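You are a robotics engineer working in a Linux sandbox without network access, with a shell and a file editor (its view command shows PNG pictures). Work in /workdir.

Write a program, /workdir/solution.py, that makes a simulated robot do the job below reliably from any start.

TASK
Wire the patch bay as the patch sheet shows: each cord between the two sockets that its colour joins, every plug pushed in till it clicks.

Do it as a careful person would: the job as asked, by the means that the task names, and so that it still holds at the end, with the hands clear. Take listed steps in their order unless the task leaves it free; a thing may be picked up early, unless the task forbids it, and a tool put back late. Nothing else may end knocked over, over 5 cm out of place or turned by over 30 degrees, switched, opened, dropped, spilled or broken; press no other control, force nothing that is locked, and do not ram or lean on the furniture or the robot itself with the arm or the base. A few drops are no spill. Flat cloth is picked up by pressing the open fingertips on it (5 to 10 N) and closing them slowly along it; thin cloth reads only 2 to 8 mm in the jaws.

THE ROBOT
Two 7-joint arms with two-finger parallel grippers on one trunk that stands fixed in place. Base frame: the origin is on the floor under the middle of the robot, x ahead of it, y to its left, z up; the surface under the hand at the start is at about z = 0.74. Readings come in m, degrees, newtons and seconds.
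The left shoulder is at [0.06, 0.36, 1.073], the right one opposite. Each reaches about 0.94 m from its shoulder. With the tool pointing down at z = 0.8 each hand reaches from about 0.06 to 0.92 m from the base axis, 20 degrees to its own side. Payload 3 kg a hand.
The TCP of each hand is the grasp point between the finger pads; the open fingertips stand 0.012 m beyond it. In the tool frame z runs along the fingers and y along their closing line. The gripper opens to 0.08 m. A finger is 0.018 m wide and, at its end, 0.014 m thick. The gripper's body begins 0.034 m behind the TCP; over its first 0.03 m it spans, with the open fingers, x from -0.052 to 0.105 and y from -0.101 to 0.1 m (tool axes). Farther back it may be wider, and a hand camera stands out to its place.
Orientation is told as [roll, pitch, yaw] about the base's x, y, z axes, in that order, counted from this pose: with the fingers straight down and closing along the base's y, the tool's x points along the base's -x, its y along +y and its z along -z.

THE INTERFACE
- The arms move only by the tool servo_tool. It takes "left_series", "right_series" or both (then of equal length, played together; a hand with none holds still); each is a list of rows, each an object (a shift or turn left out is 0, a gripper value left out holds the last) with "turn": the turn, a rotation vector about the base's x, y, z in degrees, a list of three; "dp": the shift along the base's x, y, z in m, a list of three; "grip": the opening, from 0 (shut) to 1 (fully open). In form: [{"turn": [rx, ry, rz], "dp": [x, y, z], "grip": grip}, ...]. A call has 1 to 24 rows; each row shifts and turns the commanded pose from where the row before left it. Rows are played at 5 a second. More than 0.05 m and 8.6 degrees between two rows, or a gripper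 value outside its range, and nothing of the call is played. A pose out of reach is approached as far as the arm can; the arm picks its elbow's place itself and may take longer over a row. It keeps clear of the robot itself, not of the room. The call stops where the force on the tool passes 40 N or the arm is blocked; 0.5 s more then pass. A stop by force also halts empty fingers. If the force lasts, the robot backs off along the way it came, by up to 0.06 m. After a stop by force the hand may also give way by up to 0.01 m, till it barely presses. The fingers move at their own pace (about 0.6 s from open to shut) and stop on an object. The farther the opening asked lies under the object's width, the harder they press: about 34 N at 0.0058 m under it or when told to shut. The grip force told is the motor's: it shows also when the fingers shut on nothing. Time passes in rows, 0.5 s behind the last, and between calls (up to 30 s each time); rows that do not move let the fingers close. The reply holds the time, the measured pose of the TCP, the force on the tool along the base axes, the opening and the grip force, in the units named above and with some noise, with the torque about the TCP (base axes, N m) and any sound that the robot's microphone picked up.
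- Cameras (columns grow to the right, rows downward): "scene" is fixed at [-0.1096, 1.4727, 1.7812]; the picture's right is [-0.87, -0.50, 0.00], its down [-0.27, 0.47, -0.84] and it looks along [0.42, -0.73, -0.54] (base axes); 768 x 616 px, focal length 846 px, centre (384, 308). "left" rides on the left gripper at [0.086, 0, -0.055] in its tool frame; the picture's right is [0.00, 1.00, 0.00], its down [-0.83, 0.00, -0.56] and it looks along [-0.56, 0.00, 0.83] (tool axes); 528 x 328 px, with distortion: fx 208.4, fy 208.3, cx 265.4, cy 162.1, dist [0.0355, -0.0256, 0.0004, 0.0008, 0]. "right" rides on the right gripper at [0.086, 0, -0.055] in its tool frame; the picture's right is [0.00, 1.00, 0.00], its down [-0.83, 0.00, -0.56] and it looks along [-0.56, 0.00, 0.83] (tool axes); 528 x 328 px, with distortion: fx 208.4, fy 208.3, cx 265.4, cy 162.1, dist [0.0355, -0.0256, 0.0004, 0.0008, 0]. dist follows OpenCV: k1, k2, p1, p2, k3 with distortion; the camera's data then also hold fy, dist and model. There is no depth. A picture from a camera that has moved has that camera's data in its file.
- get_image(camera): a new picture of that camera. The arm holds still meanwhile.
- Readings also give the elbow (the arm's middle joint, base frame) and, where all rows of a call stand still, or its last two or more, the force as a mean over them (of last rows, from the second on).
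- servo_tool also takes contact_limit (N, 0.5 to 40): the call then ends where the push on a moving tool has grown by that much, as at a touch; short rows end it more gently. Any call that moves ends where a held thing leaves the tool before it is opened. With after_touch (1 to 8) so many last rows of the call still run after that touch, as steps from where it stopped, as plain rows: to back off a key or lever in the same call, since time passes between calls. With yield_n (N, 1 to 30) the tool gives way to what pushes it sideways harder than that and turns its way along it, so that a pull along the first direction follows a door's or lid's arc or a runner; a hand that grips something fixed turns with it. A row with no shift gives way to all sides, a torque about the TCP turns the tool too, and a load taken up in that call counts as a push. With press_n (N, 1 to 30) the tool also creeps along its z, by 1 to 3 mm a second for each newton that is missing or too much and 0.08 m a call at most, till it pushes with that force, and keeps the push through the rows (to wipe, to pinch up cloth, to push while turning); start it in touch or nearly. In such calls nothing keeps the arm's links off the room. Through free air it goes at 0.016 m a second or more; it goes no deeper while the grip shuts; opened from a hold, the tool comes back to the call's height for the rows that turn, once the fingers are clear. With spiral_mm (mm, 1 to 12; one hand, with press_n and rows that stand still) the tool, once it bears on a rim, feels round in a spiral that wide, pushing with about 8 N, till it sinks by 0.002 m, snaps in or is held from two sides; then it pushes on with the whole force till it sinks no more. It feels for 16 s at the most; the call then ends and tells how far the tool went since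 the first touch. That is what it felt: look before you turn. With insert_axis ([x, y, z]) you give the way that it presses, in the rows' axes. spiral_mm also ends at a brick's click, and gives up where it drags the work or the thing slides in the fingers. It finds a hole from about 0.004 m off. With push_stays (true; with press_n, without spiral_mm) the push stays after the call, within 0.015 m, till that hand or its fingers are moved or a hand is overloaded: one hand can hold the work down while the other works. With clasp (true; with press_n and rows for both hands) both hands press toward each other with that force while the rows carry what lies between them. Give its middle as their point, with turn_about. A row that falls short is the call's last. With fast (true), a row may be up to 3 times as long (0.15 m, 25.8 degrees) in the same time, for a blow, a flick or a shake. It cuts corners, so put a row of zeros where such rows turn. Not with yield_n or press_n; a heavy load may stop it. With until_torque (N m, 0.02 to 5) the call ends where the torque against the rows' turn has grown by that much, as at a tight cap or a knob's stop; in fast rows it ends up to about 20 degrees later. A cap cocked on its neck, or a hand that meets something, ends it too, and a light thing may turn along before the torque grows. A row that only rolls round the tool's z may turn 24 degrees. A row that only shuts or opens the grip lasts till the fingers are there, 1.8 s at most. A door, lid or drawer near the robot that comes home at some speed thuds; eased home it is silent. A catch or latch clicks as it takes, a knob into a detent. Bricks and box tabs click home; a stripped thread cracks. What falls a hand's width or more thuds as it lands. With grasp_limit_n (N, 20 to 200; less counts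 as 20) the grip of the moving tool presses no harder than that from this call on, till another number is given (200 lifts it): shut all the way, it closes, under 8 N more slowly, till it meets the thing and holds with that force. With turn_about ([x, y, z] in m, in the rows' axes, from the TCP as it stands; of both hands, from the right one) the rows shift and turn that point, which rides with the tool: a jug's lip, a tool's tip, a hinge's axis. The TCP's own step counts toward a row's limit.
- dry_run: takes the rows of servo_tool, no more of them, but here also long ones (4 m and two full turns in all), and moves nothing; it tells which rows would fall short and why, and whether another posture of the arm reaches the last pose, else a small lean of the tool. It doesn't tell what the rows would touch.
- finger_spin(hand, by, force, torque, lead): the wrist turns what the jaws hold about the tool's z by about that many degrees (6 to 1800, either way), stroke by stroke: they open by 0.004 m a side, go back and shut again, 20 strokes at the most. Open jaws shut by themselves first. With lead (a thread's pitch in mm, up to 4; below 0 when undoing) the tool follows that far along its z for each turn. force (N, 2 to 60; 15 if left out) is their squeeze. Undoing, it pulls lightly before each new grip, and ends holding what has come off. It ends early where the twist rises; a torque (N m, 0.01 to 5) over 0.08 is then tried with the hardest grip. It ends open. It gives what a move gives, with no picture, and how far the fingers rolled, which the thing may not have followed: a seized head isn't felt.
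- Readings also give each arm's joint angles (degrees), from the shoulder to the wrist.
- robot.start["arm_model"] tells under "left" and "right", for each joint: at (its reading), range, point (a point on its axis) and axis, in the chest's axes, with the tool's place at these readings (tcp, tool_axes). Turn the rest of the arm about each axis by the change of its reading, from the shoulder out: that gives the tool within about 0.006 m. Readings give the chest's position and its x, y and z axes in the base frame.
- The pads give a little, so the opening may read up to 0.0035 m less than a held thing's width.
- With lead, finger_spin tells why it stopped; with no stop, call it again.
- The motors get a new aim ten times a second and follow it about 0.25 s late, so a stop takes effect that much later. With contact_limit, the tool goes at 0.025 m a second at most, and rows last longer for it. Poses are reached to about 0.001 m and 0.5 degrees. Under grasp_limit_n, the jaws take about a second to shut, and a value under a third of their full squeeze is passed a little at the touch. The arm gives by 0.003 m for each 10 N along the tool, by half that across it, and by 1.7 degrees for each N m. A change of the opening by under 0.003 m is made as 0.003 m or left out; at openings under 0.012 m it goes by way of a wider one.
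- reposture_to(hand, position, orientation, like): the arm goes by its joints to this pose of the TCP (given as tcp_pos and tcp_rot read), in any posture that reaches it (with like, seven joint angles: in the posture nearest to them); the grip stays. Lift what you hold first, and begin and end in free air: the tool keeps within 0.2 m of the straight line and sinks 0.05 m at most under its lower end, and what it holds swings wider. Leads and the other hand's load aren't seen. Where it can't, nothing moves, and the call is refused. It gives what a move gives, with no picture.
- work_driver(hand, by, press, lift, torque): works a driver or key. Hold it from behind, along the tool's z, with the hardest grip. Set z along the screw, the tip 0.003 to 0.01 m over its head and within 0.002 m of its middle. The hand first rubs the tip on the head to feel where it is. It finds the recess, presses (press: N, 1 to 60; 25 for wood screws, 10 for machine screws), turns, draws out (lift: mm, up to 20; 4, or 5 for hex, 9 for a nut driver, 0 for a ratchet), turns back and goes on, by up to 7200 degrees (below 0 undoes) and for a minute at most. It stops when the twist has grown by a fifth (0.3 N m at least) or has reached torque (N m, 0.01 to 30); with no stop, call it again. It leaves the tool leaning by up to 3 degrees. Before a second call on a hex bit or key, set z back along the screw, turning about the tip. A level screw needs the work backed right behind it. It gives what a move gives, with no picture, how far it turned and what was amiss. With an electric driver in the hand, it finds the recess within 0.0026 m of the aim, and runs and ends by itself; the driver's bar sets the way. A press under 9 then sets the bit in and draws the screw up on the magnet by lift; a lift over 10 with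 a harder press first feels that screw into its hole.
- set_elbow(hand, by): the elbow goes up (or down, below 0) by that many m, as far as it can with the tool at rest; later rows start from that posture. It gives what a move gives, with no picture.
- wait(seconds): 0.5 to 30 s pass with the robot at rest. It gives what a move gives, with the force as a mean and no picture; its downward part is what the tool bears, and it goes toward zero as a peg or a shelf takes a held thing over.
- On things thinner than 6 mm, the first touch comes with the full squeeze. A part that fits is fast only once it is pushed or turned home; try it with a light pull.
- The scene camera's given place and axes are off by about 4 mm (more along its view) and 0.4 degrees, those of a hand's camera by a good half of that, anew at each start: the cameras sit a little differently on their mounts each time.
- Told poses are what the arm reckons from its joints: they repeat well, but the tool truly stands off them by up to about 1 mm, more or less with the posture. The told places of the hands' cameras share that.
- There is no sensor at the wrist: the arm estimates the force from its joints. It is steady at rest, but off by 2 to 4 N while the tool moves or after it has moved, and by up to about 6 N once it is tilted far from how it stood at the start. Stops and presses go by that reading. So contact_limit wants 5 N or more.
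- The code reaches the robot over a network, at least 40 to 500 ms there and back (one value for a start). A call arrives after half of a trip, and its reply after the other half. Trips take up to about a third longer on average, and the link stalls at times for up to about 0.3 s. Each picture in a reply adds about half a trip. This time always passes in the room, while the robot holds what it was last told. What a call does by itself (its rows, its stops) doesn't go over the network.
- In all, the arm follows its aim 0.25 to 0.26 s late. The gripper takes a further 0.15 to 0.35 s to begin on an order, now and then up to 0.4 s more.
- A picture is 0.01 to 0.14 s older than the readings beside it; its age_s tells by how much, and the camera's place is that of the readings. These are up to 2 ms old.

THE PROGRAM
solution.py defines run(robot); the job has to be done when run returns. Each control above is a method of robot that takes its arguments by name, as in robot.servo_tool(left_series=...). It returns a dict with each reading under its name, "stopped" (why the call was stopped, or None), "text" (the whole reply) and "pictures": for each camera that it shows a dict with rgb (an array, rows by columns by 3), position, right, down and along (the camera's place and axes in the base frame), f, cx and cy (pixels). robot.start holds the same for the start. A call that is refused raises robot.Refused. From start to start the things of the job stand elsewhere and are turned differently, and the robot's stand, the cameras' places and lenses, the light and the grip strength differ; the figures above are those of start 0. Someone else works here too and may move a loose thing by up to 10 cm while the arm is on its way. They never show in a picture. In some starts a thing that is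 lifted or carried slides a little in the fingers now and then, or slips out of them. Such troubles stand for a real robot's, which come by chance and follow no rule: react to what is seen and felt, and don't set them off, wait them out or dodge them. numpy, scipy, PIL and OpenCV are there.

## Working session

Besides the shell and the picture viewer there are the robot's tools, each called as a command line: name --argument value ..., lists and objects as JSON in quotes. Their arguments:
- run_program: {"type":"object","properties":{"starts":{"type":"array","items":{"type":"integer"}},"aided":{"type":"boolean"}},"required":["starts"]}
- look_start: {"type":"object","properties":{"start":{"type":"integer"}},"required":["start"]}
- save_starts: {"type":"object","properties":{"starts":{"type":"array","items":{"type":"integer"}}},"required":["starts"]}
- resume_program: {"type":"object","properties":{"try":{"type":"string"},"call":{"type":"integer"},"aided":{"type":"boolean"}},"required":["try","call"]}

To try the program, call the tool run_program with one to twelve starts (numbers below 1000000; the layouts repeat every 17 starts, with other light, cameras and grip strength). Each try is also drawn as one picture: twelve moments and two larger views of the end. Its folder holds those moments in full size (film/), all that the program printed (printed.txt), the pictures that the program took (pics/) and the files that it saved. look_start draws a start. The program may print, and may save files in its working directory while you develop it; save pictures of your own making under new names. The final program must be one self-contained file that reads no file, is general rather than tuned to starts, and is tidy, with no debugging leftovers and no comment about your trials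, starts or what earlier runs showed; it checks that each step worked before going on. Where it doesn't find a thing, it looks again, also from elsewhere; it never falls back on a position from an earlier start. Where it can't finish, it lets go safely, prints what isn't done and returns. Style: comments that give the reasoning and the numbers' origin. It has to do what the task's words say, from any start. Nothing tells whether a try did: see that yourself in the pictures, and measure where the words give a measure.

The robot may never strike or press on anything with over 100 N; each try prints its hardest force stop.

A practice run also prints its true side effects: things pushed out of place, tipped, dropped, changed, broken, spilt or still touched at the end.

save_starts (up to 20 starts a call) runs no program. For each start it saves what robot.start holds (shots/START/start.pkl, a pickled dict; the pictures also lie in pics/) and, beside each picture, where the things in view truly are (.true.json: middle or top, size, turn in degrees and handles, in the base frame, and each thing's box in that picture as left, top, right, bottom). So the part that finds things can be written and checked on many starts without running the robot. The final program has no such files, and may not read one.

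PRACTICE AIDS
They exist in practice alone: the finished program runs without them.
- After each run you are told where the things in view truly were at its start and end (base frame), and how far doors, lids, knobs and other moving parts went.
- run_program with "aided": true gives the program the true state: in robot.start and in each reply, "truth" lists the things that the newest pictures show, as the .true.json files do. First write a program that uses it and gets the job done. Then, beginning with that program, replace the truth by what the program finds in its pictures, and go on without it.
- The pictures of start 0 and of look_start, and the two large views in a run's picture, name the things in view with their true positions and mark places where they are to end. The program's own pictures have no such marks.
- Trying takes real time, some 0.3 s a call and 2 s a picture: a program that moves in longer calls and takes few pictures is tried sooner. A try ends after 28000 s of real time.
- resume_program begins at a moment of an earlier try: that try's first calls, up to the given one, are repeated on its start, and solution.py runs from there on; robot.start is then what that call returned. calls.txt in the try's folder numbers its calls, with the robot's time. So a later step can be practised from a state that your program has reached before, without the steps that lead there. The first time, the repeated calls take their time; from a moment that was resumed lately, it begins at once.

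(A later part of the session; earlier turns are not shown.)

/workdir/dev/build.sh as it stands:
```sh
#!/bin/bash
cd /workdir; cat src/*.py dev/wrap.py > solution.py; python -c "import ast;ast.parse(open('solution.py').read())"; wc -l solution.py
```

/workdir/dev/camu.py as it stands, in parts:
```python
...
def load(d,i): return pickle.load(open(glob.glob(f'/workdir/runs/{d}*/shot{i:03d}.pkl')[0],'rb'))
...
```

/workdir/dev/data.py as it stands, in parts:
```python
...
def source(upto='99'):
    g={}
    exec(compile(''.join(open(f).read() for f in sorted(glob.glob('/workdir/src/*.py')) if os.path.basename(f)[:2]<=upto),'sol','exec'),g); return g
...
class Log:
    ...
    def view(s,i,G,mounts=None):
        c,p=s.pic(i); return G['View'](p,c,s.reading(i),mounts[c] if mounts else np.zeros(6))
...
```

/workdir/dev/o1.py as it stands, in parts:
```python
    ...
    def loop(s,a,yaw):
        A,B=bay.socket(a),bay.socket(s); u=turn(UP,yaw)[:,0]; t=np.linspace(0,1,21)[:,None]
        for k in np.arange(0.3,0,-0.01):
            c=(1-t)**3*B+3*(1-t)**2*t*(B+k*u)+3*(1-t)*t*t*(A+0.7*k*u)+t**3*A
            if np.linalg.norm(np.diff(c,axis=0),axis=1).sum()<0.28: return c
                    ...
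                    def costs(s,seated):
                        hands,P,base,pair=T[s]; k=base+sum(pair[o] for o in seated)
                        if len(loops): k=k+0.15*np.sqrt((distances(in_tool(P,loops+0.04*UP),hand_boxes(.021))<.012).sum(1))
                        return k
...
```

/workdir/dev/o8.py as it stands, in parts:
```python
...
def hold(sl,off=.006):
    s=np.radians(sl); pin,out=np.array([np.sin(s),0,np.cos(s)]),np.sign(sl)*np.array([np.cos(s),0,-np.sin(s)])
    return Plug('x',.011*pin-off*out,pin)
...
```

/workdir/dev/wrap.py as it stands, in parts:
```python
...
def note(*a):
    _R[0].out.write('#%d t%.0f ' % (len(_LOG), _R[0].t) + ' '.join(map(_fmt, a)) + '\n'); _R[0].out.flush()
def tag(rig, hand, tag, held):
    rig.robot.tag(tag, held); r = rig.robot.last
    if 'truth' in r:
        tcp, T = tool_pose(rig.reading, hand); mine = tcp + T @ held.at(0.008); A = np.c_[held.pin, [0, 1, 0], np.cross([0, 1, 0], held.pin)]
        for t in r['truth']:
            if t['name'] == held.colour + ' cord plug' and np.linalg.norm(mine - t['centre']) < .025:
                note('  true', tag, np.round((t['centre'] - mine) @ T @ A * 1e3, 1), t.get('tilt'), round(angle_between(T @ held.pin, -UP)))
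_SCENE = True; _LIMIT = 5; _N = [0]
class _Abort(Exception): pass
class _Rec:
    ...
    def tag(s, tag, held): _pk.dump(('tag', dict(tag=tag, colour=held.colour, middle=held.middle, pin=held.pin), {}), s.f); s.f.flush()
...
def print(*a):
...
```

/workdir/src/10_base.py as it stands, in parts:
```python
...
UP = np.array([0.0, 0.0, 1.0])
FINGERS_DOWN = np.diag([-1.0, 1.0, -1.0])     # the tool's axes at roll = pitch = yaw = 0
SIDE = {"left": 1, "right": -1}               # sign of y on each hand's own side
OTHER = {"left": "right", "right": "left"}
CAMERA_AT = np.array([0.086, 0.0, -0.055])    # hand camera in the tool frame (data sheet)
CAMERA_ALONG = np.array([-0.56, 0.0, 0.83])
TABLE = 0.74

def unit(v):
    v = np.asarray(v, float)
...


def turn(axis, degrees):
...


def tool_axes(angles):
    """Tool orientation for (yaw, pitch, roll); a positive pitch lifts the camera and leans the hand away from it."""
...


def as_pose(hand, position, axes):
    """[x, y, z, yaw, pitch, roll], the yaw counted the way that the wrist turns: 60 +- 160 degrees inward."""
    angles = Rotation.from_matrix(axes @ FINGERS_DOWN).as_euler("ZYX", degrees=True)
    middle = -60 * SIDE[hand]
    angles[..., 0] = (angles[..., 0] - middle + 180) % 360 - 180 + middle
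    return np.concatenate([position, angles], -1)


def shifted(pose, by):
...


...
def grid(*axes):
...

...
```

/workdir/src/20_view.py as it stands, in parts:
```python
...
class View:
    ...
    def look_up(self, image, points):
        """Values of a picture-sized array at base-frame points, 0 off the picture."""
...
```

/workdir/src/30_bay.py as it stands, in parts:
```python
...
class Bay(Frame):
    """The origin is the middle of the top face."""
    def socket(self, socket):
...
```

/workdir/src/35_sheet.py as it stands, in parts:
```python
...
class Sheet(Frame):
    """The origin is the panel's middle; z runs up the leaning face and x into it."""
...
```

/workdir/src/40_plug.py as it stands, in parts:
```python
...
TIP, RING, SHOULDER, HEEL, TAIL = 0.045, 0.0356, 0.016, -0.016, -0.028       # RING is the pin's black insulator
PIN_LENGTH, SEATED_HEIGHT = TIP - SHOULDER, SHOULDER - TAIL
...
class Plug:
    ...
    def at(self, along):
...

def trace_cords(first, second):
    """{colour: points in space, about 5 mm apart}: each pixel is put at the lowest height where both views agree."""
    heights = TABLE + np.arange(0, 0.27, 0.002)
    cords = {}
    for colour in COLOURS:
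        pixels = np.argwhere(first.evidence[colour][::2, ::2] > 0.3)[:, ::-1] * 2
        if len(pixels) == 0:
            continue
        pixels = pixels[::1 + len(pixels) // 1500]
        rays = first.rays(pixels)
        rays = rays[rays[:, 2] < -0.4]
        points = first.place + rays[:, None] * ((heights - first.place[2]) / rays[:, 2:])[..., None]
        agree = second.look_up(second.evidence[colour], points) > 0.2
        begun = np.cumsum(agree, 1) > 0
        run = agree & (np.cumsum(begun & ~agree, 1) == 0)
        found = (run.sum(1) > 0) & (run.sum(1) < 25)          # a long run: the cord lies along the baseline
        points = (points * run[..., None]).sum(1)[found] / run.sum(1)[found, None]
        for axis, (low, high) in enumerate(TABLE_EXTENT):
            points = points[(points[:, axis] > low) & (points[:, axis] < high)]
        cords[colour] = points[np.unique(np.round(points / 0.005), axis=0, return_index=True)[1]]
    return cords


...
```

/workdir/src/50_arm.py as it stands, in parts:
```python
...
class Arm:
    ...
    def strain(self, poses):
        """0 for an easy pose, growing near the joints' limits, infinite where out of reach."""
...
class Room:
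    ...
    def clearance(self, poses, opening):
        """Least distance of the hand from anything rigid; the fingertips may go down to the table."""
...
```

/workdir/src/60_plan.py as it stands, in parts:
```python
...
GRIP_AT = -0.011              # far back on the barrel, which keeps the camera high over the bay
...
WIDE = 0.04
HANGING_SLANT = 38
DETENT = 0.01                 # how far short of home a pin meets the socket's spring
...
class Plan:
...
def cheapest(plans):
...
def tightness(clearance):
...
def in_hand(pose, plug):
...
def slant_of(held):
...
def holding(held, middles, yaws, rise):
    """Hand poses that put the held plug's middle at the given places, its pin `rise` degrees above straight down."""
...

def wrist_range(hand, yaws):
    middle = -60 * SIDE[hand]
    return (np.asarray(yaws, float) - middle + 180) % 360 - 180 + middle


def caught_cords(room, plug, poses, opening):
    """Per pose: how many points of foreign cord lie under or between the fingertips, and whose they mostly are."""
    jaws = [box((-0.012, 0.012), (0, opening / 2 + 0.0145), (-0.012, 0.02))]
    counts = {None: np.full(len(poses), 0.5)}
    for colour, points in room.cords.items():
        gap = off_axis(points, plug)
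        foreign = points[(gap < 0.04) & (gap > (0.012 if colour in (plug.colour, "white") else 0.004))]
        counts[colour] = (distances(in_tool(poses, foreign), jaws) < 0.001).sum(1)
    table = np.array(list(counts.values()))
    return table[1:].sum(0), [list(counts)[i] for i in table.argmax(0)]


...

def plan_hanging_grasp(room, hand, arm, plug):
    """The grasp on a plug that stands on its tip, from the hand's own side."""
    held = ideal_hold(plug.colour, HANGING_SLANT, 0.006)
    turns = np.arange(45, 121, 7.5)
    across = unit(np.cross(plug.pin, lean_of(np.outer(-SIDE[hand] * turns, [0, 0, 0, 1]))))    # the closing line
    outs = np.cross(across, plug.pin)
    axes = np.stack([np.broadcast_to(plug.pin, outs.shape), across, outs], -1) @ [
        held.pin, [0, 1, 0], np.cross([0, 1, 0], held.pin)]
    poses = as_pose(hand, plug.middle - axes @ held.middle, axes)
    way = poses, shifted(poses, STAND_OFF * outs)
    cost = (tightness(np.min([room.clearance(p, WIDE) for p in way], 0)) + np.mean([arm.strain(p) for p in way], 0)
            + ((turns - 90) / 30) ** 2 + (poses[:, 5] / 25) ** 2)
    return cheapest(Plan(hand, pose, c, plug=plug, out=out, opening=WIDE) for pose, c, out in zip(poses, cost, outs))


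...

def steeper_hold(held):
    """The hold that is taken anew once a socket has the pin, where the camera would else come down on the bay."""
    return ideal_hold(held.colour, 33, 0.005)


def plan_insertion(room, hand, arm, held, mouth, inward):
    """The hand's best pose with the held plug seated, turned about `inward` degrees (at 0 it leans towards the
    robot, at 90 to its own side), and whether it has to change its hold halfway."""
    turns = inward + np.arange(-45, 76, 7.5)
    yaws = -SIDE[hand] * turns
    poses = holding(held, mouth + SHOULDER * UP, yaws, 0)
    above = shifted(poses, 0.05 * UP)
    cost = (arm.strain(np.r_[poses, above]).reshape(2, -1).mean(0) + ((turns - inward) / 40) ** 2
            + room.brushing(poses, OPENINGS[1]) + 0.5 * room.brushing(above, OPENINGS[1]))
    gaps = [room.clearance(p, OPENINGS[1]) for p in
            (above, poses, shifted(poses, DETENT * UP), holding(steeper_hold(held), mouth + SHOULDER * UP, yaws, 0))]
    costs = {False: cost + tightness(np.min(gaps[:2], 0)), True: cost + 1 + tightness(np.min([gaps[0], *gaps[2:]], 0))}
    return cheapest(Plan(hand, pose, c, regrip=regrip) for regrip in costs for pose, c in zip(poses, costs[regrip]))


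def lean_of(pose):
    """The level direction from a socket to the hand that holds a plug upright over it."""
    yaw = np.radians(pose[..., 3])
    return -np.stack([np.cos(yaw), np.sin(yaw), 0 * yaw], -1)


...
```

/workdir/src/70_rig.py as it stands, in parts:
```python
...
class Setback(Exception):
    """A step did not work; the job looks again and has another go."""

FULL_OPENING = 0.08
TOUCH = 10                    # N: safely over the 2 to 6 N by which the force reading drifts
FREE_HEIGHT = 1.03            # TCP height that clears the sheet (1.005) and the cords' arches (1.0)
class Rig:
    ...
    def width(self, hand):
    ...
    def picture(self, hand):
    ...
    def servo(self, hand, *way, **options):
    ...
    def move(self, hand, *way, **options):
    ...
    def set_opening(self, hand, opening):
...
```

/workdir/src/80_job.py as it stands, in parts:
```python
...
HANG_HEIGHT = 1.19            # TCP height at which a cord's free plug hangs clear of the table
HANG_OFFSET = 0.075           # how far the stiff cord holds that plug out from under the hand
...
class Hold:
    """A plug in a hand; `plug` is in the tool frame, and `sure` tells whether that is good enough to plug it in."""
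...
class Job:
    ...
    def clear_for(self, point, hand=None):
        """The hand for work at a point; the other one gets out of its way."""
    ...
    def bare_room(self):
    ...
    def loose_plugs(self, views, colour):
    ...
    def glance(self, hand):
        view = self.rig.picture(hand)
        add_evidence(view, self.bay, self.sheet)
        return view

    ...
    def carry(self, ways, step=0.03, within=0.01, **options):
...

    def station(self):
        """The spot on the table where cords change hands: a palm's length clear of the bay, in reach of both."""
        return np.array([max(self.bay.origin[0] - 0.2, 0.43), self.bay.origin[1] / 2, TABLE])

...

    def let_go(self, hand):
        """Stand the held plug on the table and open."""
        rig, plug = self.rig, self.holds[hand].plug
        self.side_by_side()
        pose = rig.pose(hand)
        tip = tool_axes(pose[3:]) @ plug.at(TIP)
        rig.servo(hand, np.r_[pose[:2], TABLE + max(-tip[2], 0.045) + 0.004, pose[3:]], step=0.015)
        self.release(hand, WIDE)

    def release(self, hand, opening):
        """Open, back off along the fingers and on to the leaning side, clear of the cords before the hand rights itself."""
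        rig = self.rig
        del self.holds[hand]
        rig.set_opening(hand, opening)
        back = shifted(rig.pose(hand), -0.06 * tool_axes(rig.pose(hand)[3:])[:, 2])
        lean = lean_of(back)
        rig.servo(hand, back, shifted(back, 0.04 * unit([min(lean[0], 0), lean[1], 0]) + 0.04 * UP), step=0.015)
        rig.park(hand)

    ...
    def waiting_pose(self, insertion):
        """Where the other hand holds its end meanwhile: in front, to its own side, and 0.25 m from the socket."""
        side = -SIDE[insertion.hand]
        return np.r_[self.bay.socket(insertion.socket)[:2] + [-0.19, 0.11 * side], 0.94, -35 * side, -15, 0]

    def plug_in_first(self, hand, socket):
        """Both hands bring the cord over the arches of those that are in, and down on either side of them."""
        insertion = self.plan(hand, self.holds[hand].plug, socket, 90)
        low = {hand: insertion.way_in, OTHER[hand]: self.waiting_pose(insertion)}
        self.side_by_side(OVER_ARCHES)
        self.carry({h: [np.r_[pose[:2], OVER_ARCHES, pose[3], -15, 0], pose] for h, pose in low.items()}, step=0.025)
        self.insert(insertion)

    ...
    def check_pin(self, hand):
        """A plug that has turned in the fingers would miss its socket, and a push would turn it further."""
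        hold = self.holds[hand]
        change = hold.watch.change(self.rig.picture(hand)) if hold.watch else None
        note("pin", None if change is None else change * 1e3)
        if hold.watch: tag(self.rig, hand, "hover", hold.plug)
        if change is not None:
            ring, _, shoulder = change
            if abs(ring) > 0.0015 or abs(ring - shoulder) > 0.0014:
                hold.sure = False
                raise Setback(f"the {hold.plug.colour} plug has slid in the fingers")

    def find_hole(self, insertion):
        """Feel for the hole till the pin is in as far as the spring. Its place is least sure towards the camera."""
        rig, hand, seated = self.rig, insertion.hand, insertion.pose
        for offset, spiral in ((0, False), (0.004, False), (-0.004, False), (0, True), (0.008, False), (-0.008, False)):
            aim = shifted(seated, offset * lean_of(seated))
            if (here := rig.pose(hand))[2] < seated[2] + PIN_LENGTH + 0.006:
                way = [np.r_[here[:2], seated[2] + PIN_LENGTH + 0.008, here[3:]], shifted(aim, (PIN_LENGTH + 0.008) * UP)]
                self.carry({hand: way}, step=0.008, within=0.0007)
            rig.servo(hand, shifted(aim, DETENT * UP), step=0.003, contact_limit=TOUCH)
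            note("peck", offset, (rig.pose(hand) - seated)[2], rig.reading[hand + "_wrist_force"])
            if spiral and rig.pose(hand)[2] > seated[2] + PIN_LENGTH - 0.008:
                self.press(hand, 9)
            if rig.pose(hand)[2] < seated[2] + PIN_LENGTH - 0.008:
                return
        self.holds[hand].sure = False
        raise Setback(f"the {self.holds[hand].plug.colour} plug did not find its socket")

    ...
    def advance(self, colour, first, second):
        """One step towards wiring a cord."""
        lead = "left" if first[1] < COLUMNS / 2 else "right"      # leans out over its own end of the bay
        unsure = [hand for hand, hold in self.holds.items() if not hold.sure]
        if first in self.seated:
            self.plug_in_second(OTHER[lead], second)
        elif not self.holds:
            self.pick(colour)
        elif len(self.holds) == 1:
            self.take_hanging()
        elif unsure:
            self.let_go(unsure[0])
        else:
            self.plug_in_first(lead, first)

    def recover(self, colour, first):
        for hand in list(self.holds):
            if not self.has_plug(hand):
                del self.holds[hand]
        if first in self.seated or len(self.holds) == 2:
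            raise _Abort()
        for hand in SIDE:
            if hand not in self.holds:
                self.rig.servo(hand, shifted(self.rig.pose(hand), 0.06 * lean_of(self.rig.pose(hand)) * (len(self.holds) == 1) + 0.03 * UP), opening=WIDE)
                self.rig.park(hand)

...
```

```bash
cd /workdir && python - <<'EOF'
import re
s=open('src/10_base.py').read()
s=s.replace('''    """[x, y, z, yaw, pitch, roll], the yaw counted the way that the wrist turns: 60 +- 160 degrees inward."""
    angles = Rotation.from_matrix(axes @ FINGERS_DOWN).as_euler("ZYX", degrees=True)
    middle = -60 * SIDE[hand]
    angles[..., 0] = (angles[..., 0] - middle + 180) % 360 - 180 + middle
''','''    """[x, y, z, yaw, pitch, roll]"""
    angles = Rotation.from_matrix(axes @ FINGERS_DOWN).as_euler("ZYX", degrees=True)
    angles[..., 0] = wrist_range(hand, angles[..., 0])
''').replace('''def as_pose(''','''def wrist_range(hand, yaws):
    """Yaws counted the way that the wrist turns: about 78 +- 165 degrees inward."""
    middle = -78 * SIDE[hand]
    return (np.asarray(yaws, float) - middle + 180) % 360 - 180 + middle


def as_pose(''')
open('src/10_base.py','w').write(s)

s=open('src/40_plug.py').read()
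s=s.replace('''def trace_cords(''','''def follow_cord(views, plug):
    """The first 0.11 m of a plug's cord, step by step from the tail in the direction where the pictures show it."""
    soft = [cv2.GaussianBlur(view.evidence[plug.colour], (0, 0), 1.2) for view in views]
    bends = 0.1 * grid(*[np.arange(-4, 5)] * 3).reshape(-1, 3)
    points, onward = [plug.at(TAIL)], -plug.pin
    for _ in range(14):
        ways = unit(onward + bends)
        seen = sum(view.look_up(image, points[-1] + 0.008 * ways) for view, image in zip(views, soft))
        best = ways[(seen - 0.5 * (bends ** 2).sum(1)).argmax()]
        points.append(points[-1] + 0.008 * best)
        onward = unit(onward + best)
    return np.array(points)


def trace_cords(''')
open('src/40_plug.py','w').write(s)

s=open('src/60_plan.py').read()
a=s.index('def wrist_range'); b=s.index('def caught_cords')
s=s[:a]+'''def leaning(hand, held, inward):
    """The yaw at which a hand with an upright plug leans `inward` degrees round from the robot towards its own side."""
    return wrist_range(hand, -SIDE[hand] * inward + 180 * (slant_of(held) < 0))


'''+s[b:]
a=s.index('def plan_hanging_grasp'); b=s.index('def steeper_hold')
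s=s[:a]+'''def plan_hanging_grasp(room, hand, arm, plug, cord, inward):
    """The grasp on a hanging plug. Its cord has to pass on the camera's side of the hand, where the palm is slim;
    the hand comes from the side, and stays off-centre by so much that the camera's bracket keeps clear of the cord."""
    held = ideal_hold(plug.colour, HANGING_SLANT, 0.005)
    plans = []
    for extra in np.arange(-15, 31, 7.5):
        upright = tool_axes(np.array([leaning(hand, held, inward + extra), -HANGING_SLANT, 0]))
        axes = Rotation.align_vectors([plug.pin], [-UP])[0].as_matrix() @ upright
        side = np.sign(axes[:, 1] @ [-1, SIDE[hand], 0])
        out = np.cross(plug.pin, axes[:, 1])
        along, aside = ((cord - plug.at(GRIP_AT)) @ np.c_[-plug.pin, side * axes[:, 1]]).T
        dodge = np.clip(np.degrees(np.arctan2(aside - 0.006, along)[along > 0.06].max(initial=0)), 0, 15)
        axes = turn(np.cross(side * axes[:, 1], plug.pin), dodge) @ axes
        centred = as_pose(hand, plug.at(GRIP_AT) - axes @ held.at(GRIP_AT), axes)
        way = np.array([shifted(centred, back * out + off * side * axes[:, 1])
                        for back, off in ((0.035, 0.09), (0.035, 0.024), (0, 0.024), (0, 0.01))])
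        cost = (tightness(room.clearance(way, FULL_OPENING).min()) + arm.strain(way).mean() + (extra / 20) ** 2
                + (centred[5] / 20) ** 2 + (dodge / 10) ** 2)
        plans.append(Plan(hand, centred, cost, plug=plug, way=way, held=held, dodge=dodge))
    return cheapest(plans)


def ideal_hold(colour, slant, offset):
    """A plug in the tool frame, its axis `offset` beyond the TCP."""
    sine, cosine = np.sin(np.radians(slant)), np.cos(np.radians(slant))
    pin, out = np.array([sine, 0, cosine]), np.sign(slant) * np.array([cosine, 0, -sine])
    return Plug(colour, -GRIP_AT * pin - offset * out, pin)


'''+s[b:]
s=s.replace("HANGING_SLANT = 38","HANGING_SLANT = -36")
s=s.replace('''    yaws = -SIDE[hand] * turns
    poses = holding(held, mouth''','''    yaws = leaning(hand, held, turns)
    poses = holding(held, mouth''')
s=s.replace('''    costs = {False: cost + tightness(np.min(gaps[:2], 0)), True: cost + 1 + tightness(np.min([gaps[0], *gaps[2:]], 0))}
''','''    costs = {False: cost + tightness(np.min(gaps[:2], 0))}
    if slant_of(held) > 0:
        costs[True] = cost + 1 + tightness(np.min([gaps[0], *gaps[2:]], 0))
''')
s=s.replace('''    yaw = np.radians(pose[..., 3])
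    return -np.stack([np.cos(yaw), np.sin(yaw), 0 * yaw], -1)
''','''    return unit(tool_axes(pose[3:])[:, 2] * [-1, -1, 0])
''')
open('src/60_plan.py','w').write(s)

s=open('src/70_rig.py').read()
s=s.replace("FULL_OPENING = 0.08\n","")
open('src/70_rig.py','w').write(s)
s=open('src/10_base.py').read()
s=s.replace("TABLE = 0.74","FULL_OPENING = 0.08\nTABLE = 0.74")
open('src/10_base.py','w').write(s)

s=open('src/80_job.py').read()
a=s.index('    def station(self)'); b=s.index('    def let_go')
s=s[:a]+'''    def role(self, hand):
        """Which way a hand leans at its socket: the lead out over its own end of the bay, the other towards the robot."""
        return 100 if hand == self.lead else 20

    def station(self, taker):
        """The spot on the table over which a hand takes a hanging plug: clear of the bay by that hand's bulk."""
        x, y, _ = self.bay.origin
        return np.array([x - (0.2 if taker == self.lead else 0.15), y / 2 + 0.03 * SIDE[OTHER[taker]], TABLE])

    def hang(self, hand):
        """Lift the whole cord, pass in front of the bay and let its free plug hang still over the station."""
        here, held = self.rig.pose(hand), self.holds[hand].plug
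        # With the held plug nearly level its cord droops in a plain arc; over an upright one it would loop.
        slant = slant_of(held)
        rise = 80 * np.sign(slant)
        yaw = leaning(hand, held, 90 if slant > 0 or hand == self.lead else 45)
        onward = np.sign(slant) * turn(UP, yaw)[:, 0]
        over = np.r_[(self.station(OTHER[hand]) - HANG_OFFSET * onward)[:2], HANG_HEIGHT + 0.01, yaw, rise - slant, 0]
        way = [np.r_[here[:2], max(here[2], 0.95), here[3], (here[4] + over[4]) / 2, 0],
               np.r_[(here[0] + 2 * over[0]) / 3, here[1], over[2], (here[3] + over[3]) / 2, over[4:]], over]
        self.carry({hand: way}, within=0.02)
        # The tip hangs 0.38 to 0.42 m below the hand. Set down, it stops swinging; lifted slowly, it stays still.
        self.carry({hand: [np.r_[over[:2], TABLE + 0.365, over[3:]]]}, step=0.015)
        self.carry({hand: [np.r_[over[:2], TABLE + 0.425, over[3:]]]}, step=0.003)

    def take_hanging(self):
        """The free hand takes the other end of the cord."""
        rig, (carrier, hold) = self.rig, *self.holds.items()
        hand, colour = OTHER[carrier], hold.plug.colour
        self.clear_for(None, carrier)
        self.hang(carrier)
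        spot, views = self.station(hand) + 0.07 * UP, []
        for inward in (50, 105)[::-1 if hand == self.lead else 1]:
            angles = np.array([-SIDE[hand] * inward, -25, 0])
            pose = np.r_[spot + 0.02 * UP - tool_axes(angles) @ (0.23 * CAMERA_ALONG + CAMERA_AT), angles]
            rig.move(hand, pose, within=0.02, opening=FULL_OPENING)
            views.append(self.glance(hand))
            truth(rig, colour, spot)
        plugs = [p for p in self.loose_plugs(views, colour) if np.linalg.norm(p.middle - spot) < 0.12]
        note("hanging", [(p.middle - spot, p.pin, p.score) for p in plugs])
        if plugs: tag(rig, hand, "far", in_hand(rig.pose(hand), plugs[0]))
        if not plugs or plugs[0].score < 0.45:
            raise Setback(f"the hanging {colour} plug was not seen")
        grasp = plan_hanging_grasp(self.bare_room(), hand, rig.arms[hand], plugs[0], follow_cord(views, plugs[0]), self.role(hand))
        if not grasp:
            raise Setback(f"the hanging {colour} plug is out of reach")
        note("take", hand, grasp.pose[3:], grasp.dodge, grasp.cost)
        aside = np.r_[spot + [-0.02, 0.2 * SIDE[hand], 0.06], grasp.pose[3], grasp.pose[4] / 2, 0]
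        rig.move(hand, np.r_[aside[:3], pose[3:]], aside, grasp.way[0], step=0.035)
        rig.move(hand, grasp.way[1], step=0.012, within=0.001)
        rig.picture(hand); tag(rig, hand, "beside", in_hand(rig.pose(hand), grasp.plug))
        rig.move(hand, grasp.way[2], step=0.008, within=0.001)
        rig.picture(hand); tag(rig, hand, "round", in_hand(rig.pose(hand), grasp.plug))
        rig.move(hand, grasp.way[3], step=0.005, within=0.001)
        rig.set_opening(hand, 0)
        self.holds[hand] = Hold(grasp.held)
        note("grip", rig.width(hand))
        rig.picture(hand); tag(rig, hand, "taken", grasp.held)
        if _SCENE: rig.robot.get_image(camera="scene")
        self.carry({hand: [shifted(rig.pose(hand), 0.03 * UP)]}, step=0.012)
        self.side_by_side()

    def side_by_side(self, height=0.93):
        """The hands that hold the cord go in front of the bay, 0.25 m apart, each leaning a little as at its socket."""
        x, y, _ = self.bay.origin
        self.carry({hand: [np.r_[x - 0.19, y / 2 + 0.125 * SIDE[hand], height, self.bearing(hand)]] for hand in self.holds},
                   step=0.025, within=0.02)

    def bearing(self, hand):
        held = self.holds[hand].plug
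        return np.array([leaning(hand, held, self.role(hand)), -15 * np.sign(slant_of(held)), 0])

'''+s[b:]
s=s.replace('''        return np.r_[self.bay.socket(insertion.socket)[:2] + [-0.19, 0.11 * side], 0.94, -35 * side, -15, 0]''',
'''        return np.r_[self.bay.socket(insertion.socket)[:2] + [-0.19, 0.11 * side], 0.94, self.bearing(OTHER[insertion.hand])]''')
s=s.replace("OVER_ARCHES, pose[3], -15, 0], pose]","OVER_ARCHES, pose[3], self.bearing(h)[1:]], pose]")
s=s.replace('''        lead = "left" if first''','''        lead = self.lead = "left" if first''')
s=s.replace('''        back = shifted(rig.pose(hand), -0.06 * tool_axes(rig.pose(hand)[3:])[:, 2])
        lean = lean_of(back)
        rig.servo(hand, back, shifted(back, 0.04 * unit([min(lean[0], 0), lean[1], 0]) + 0.04 * UP), step=0.015)
''','''        back = shifted(rig.pose(hand), -0.05 * tool_axes(rig.pose(hand)[3:])[:, 2])
        lean = lean_of(back)
        clear = shifted(back, 0.07 * unit([min(lean[0], 0), lean[1], 0]) + 0.03 * UP)
        rig.servo(hand, back, clear * [1, 1, 1, 1, 0.5, 1], step=0.015)
''')
s=s.replace('''            if rig.pose(hand)[2] < seated[2] + PIN_LENGTH - 0.008:
                return''','''            if rig.pose(hand)[2] < seated[2] + PIN_LENGTH - 0.008:
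                return''')
s=s.replace('''            if spiral and rig.pose(hand)[2] > seated[2] + PIN_LENGTH - 0.008:''','''            if DETENT + 0.006 < rig.pose(hand)[2] - seated[2] < PIN_LENGTH - (-1 if spiral else 0.004):''')
s=s.replace('''        change = hold.watch.change(self.rig.picture(hand)) if hold.watch else None
''','''        view = self.rig.picture(hand)
        change = hold.watch.change(view) if hold.watch else None
''').replace('''        if hold.watch: tag(self.rig''','''        tag(self.rig''')
s=s.replace('''shifted(self.rig.pose(hand), 0.06 * lean_of(self.rig.pose(hand)) * (len(self.holds) == 1) + 0.03 * UP), opening=WIDE)''','''shifted(self.rig.pose(hand), 0.05 * lean_of(self.rig.pose(hand)) * (len(self.holds) == 1) + 0.03 * UP), opening=WIDE)
                if self.holds:
                    self.rig.servo(hand, shifted(self.rig.pose(hand), np.array([0, 0.15 * SIDE[hand], 0])))''')
open('src/80_job.py','w').write(s)
s=open('dev/wrap.py').read()
s=s.replace("_SCENE = True;",'''def truth(rig, colour, spot):
    for t in rig.robot.last.get('truth', []):
        if t['name'] == colour + ' cord plug' and np.linalg.norm(spot - t['centre']) < .15: note('  is', np.array(t['centre']) - spot, t.get('tilt'))
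_SCENE = True;''').replace("_LIMIT = 5","_LIMIT = 4")
open('dev/wrap.py','w').write(s)
EOF
bash dev/build.sh; cat > dev/o6.py <<'EOF'
from data import *
G=source(); globals().update({k:v for k,v in G.items() if not k.startswith('__')})
lay,wiring=pickle.load(open('dev/lay.pkl','rb'))
for s in (3,8,11,13):
    o,y,so,sy=lay[s]
    class R: start=pickle.load(open(f'shots/{s}/start.pkl','rb'))
    j=Job(R); j.bay=Bay(*o,y); j.sheet=Sheet(*so,sy,30); room=j.bare_room()
    for (hand,sd),lead in itertools.product(SIDE.items(),SIDE):
        j.lead=lead; arm=j.rig.arms[hand]; P=[]; spot=j.station(hand)+.07*UP
        for inward in (50,105):
            angles = np.array([-sd * inward, -25, 0]); axes = tool_axes(angles)
            P.append(np.r_[spot + .02 * UP - axes @ (0.23 * CAMERA_ALONG + CAMERA_AT), angles])
        pl=Plug('x',spot,[0,0.01,-1]); g=plan_hanging_grasp(room,hand,arm,pl,pl.at(-np.linspace(.03,.13,10))+np.outer(np.linspace(0,.02,10),[-1,sd,0]),j.role(hand))
        if g: P+=[np.r_[spot + [-0.02, 0.2 * sd, 0.06], g.pose[3], g.pose[4] / 2, 0],*g.way]
        for sl in (41,90,-36):
            held=ideal_hold('x',sl,.005); yaw = leaning(hand, held, 90 if sl > 0 or hand == lead else 45)
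            P.append(np.r_[(j.station(OTHER[hand]) - HANG_OFFSET * np.sign(sl) * turn(UP, yaw)[:, 0])[:2], HANG_HEIGHT + 0.01, yaw, 80*np.sign(sl) - sl, 0])
        P=np.array(P); print(s,hand,hand==lead,arm.strain(P).round(1),g and (g.pose[3:].round(),round(g.dodge)))
        if s==3 and g: print((g.way-g.pose)[:,:3].round(3).tolist())
EOF
python dev/o6.py
```

```text
1622 solution.py
3 left True [0.1 0.1 0.1 0.9 0.6 0.5 0.5 0.1 0.  inf] (array([ 74.,  35., -10.]), 8)
[[-0.082, 0.05, -0.012], [-0.017, 0.039, -0.003], [-0.023, 0.004, -0.003], [-0.01, 0.002, -0.001]]
3 left False [0.  0.1 0.1 1.7 1.3 1.2 1.1 0.1 0.  0. ] (array([-198.,   36.,    3.]), 3)
[[-0.002, 0.096, -0.004], [-0.025, 0.035, -0.001], [0.008, 0.023, -0.001], [0.003, 0.009, -0.0]]
3 right False [0.1 0.1 0.1 2.4 1.7 1.6 1.5 0.1 0.  0.3] (array([198.,  36.,  -4.]), 3)
[[-0.002, -0.096, -0.005], [-0.025, -0.034, -0.002], [0.008, -0.023, -0.001], [0.003, -0.009, -0.001]]
3 right True [0.2 0.1 0.1 0.9 0.6 0.6 0.6 0.1 0.  inf] (array([-74.,  36.,  10.]), 8)
[[-0.082, -0.05, -0.013], [-0.017, -0.039, -0.004], [-0.023, -0.004, -0.003], [-0.01, -0.002, -0.001]]
8 left True [0.1 0.1 0.1 1.1 0.7 0.7 0.6 0.1 0.  inf] (array([ 74.,  35., -10.]), 8)
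8 left False [0.  0.1 0.1 1.6 1.3 1.2 1.1 0.1 0.  0. ] (array([-198.,   36.,    3.]), 3)
8 right False [0.4 0.1 0.4 2.7 1.7 1.7 1.6 0.1 0.  0.2] (array([189.,  36.,  -6.]), 4)
8 right True [1.3 0.2 0.3 1.1 0.8 0.8 0.8 0.1 0.  inf] (array([-74.,  36.,  10.]), 8)
11 left True [1.1 0.2 0.6 1.4 1.  1.  1.  0.1 0.  inf] (array([ 74.,  35., -10.]), 8)
11 left False [0.3 0.2 0.6 1.8 1.5 1.4 1.3 0.1 0.  0. ] (array([-198.,   36.,    3.]), 3)
11 right False [0.9 0.2 1.  2.1 1.6 1.6 1.5 0.1 0.  0. ] (array([189.,  36.,  -6.]), 4)
11 right True [2.3 0.2 1.  1.4 1.  1.1 1.  0.1 0.  inf] (array([-74.,  36.,  10.]), 8)
13 left True [3.9 0.2 1.3 1.5 1.  1.  1.  0.1 0.  inf] (array([ 74.,  35., -10.]), 8)
13 left False [1.8 0.2 1.6 3.2 1.8 1.8 1.7 0.1 0.  0.1] (array([-190.,   36.,    5.]), 4)
13 right False [0.  0.1 0.3 1.6 1.3 1.2 1.2 0.1 0.  0. ] (array([198.,  36.,  -4.]), 3)
13 right True [0.2 0.2 0.3 1.5 1.  1.  0.9 0.1 0.  inf] (array([-74.,  36.,  10.]), 8)
```

```bash
cd /workdir && wc -l src/*.py dev/wrap.py && cat src/10_base.py src/20_view.py
```

```text
   68 src/10_base.py
   86 src/20_view.py
  143 src/30_bay.py
   97 src/35_sheet.py
  287 src/40_plug.py
  146 src/50_arm.py
  167 src/60_plan.py
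  134 src/70_rig.py
  443 src/80_job.py
   51 dev/wrap.py
 1622 total
import collections
import itertools

import cv2
import numpy as np
from scipy import ndimage, optimize
from scipy.spatial.transform import Rotation

# ---------------------------------------------------------------------------
# Geometry
# ---------------------------------------------------------------------------

UP = np.array([0.0, 0.0, 1.0])
FINGERS_DOWN = np.diag([-1.0, 1.0, -1.0])     # the tool's axes at roll = pitch = yaw = 0
SIDE = {"left": 1, "right": -1}               # sign of y on each hand's own side
OTHER = {"left": "right", "right": "left"}
CAMERA_AT = np.array([0.086, 0.0, -0.055])    # hand camera in the tool frame (data sheet)
CAMERA_ALONG = np.array([-0.56, 0.0, 0.83])
FULL_OPENING = 0.08
TABLE = 0.74


def unit(v):
    v = np.asarray(v, float)
    return v / np.maximum(np.linalg.norm(v, axis=-1, keepdims=True), 1e-12)


def turn(axis, degrees):
    return Rotation.from_rotvec(unit(axis) * np.radians(degrees)).as_matrix()


def tool_axes(angles):
    """Tool orientation for (yaw, pitch, roll); a positive pitch lifts the camera and leans the hand away from it."""
    return Rotation.from_euler("ZYX", angles, degrees=True).as_matrix() @ FINGERS_DOWN


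def wrist_range(hand, yaws):
    """Yaws counted the way that the wrist turns: about 78 +- 165 degrees inward."""
    middle = -78 * SIDE[hand]
    return (np.asarray(yaws, float) - middle + 180) % 360 - 180 + middle


def as_pose(hand, position, axes):
    """[x, y, z, yaw, pitch, roll]"""
    angles = Rotation.from_matrix(axes @ FINGERS_DOWN).as_euler("ZYX", degrees=True)
    angles[..., 0] = wrist_range(hand, angles[..., 0])
    return np.concatenate([position, angles], -1)


def shifted(pose, by):
    return pose + np.concatenate([by, np.zeros_like(by)], -1)


def heading(v):
    return np.degrees(np.arctan2(v[1], v[0]))


def angle_between(a, b):
    return np.degrees(np.arccos(np.clip(np.dot(unit(a), unit(b)), -1, 1)))


def grid(*axes):
    return np.stack(np.meshgrid(*axes, indexing="ij"), -1)


def tool_pose(reply, hand):
    axes = Rotation.from_euler("xyz", reply[hand + "_tcp_rot"], degrees=True).as_matrix()
    return np.array(reply[hand + "_tcp_pos"], float), axes @ FINGERS_DOWN


# ---------------------------------------------------------------------------
# Pictures
# ---------------------------------------------------------------------------

class View:
    """One picture of a hand camera, with its lens, its place and the hand's pose."""

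    def __init__(self, picture, hand, reading, mount):
        self.hand = hand
        self.rgb = np.asarray(picture["rgb"], np.float32)
        self.focal = np.array([picture["f"], picture.get("fy", picture["f"])])
        self.centre = np.array([picture["cx"], picture["cy"]])
        self.dist = np.array(picture.get("dist", np.zeros(5)), float)
        u, _, vt = np.linalg.svd(np.array([picture[k] for k in ("right", "down", "along")], float))
        self.told = np.array(picture["position"], float), u @ vt
        self.tcp, self.tool = tool_pose(reading, hand)
        self.opening = reading[hand + "_gripper_width"]
        self.remount(mount)
        self.free = self._unhidden()

    def remount(self, mount):
        """Correct the told camera pose by a shift (m) and a turn (rad) in the camera's axes."""
        place, axes = self.told
        self.place = place + mount[:3] @ axes
        self.axes = Rotation.from_rotvec(mount[3:]).as_matrix() @ axes

    def project(self, points):
        """Pixels of base-frame points; points behind or far beside the lens land off the picture."""
        p = (np.asarray(points) - self.place) @ self.axes.T
        depth = np.maximum(p[..., 2], 1e-4)
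        x, y = p[..., 0] / depth, p[..., 1] / depth
        r2 = np.minimum(x * x + y * y, 2.6)       # the polynomial folds back past the corners
        k1, k2, p1, p2, k3 = self.dist
        gain = 1 + r2 * (k1 + r2 * (k2 + r2 * k3))
        bent = np.stack([x * gain + 2 * p1 * x * y + p2 * (r2 + 2 * x * x),
                         y * gain + p1 * (r2 + 2 * y * y) + 2 * p2 * x * y], -1)
        return np.clip(bent * self.focal + self.centre, -3000, 3000)

    def rays(self, pixels):
        lens = np.array([[self.focal[0], 0, self.centre[0]], [0, self.focal[1], self.centre[1]], [0, 0, 1]])
        pixels = np.asarray(pixels, float)
        flat = cv2.undistortPoints(pixels.reshape(-1, 1, 2), lens, self.dist)[:, 0]
        return unit(np.c_[flat, np.ones(len(flat))] @ self.axes).reshape(*pixels.shape[:-1], 3)

    def at_height(self, pixels, z):
        rays = self.rays(pixels)
        return self.place + rays * ((z - self.place[2]) / np.minimum(rays[..., 2:], -1e-3))

    def on_plane(self, frame, axis, level=0.0):
        """For every pixel: where it looks at the plane on which a frame's coordinate `axis` is `level`, in that frame."""
        rows, columns = self.free.shape
        rays = self.rays(grid(np.arange(columns), np.arange(rows)).swapaxes(0, 1)) @ frame.axes
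        eye = frame.local(self.place)
        reach = (level - eye[axis]) / (rays[..., axis] + 1e-12)
        return eye + rays * np.where(reach > 0, reach, 1e3)[..., None]

    def look_up(self, image, points):
        """Values of a picture-sized array at base-frame points, 0 off the picture."""
        return sample(image, self.project(points))

    def _unhidden(self):
        """1 where the hand's own fingers and palm do not cover the picture."""
        mask = np.ones(self.rgb.shape[:2], np.uint8)
        for sign in (1, -1):
            for near, far in zip(FINGER_SECTIONS, FINGER_SECTIONS[1:]):
                corners = [(x, sign * (self.opening / 2 + y), z) for z, half, inner, outer in (near, far)
                           for x in (-half, half) for y in (inner, outer)]
                pixels = self.project(self.tcp + np.array(corners) @ self.tool.T)
                cv2.fillConvexPoly(mask, cv2.convexHull(np.round(pixels).astype(np.int32)), 0)
        mask[-8:] = 0
        return cv2.erode(mask, np.ones((5, 5), np.uint8)).astype(np.float32)


def sample(image, pixels):
    flat = pixels.reshape(-1, 2).astype(np.float32)
    padded = np.pad(flat, ((0, -len(flat) % 512), (0, 0))).reshape(-1, 512, 2)    # remap wants a 2-D map
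    values = cv2.remap(image, padded, None, cv2.INTER_LINEAR).reshape(-1, *image.shape[2:])
    return values[:len(flat)].reshape(*pixels.shape[:-1], *image.shape[2:])


# A finger's cross-sections from tip to root: z, half width, inner and outer y beyond half the opening.
FINGER_SECTIONS = [(0.012, 0.009, 0.0, 0.0145), (-0.007, 0.009, 0.0, 0.015),
                   (-0.009, 0.009, 0.007, 0.016), (-0.026, 0.0105, 0.012, 0.027),
                   (-0.045, 0.0105, 0.012, 0.027)]
```

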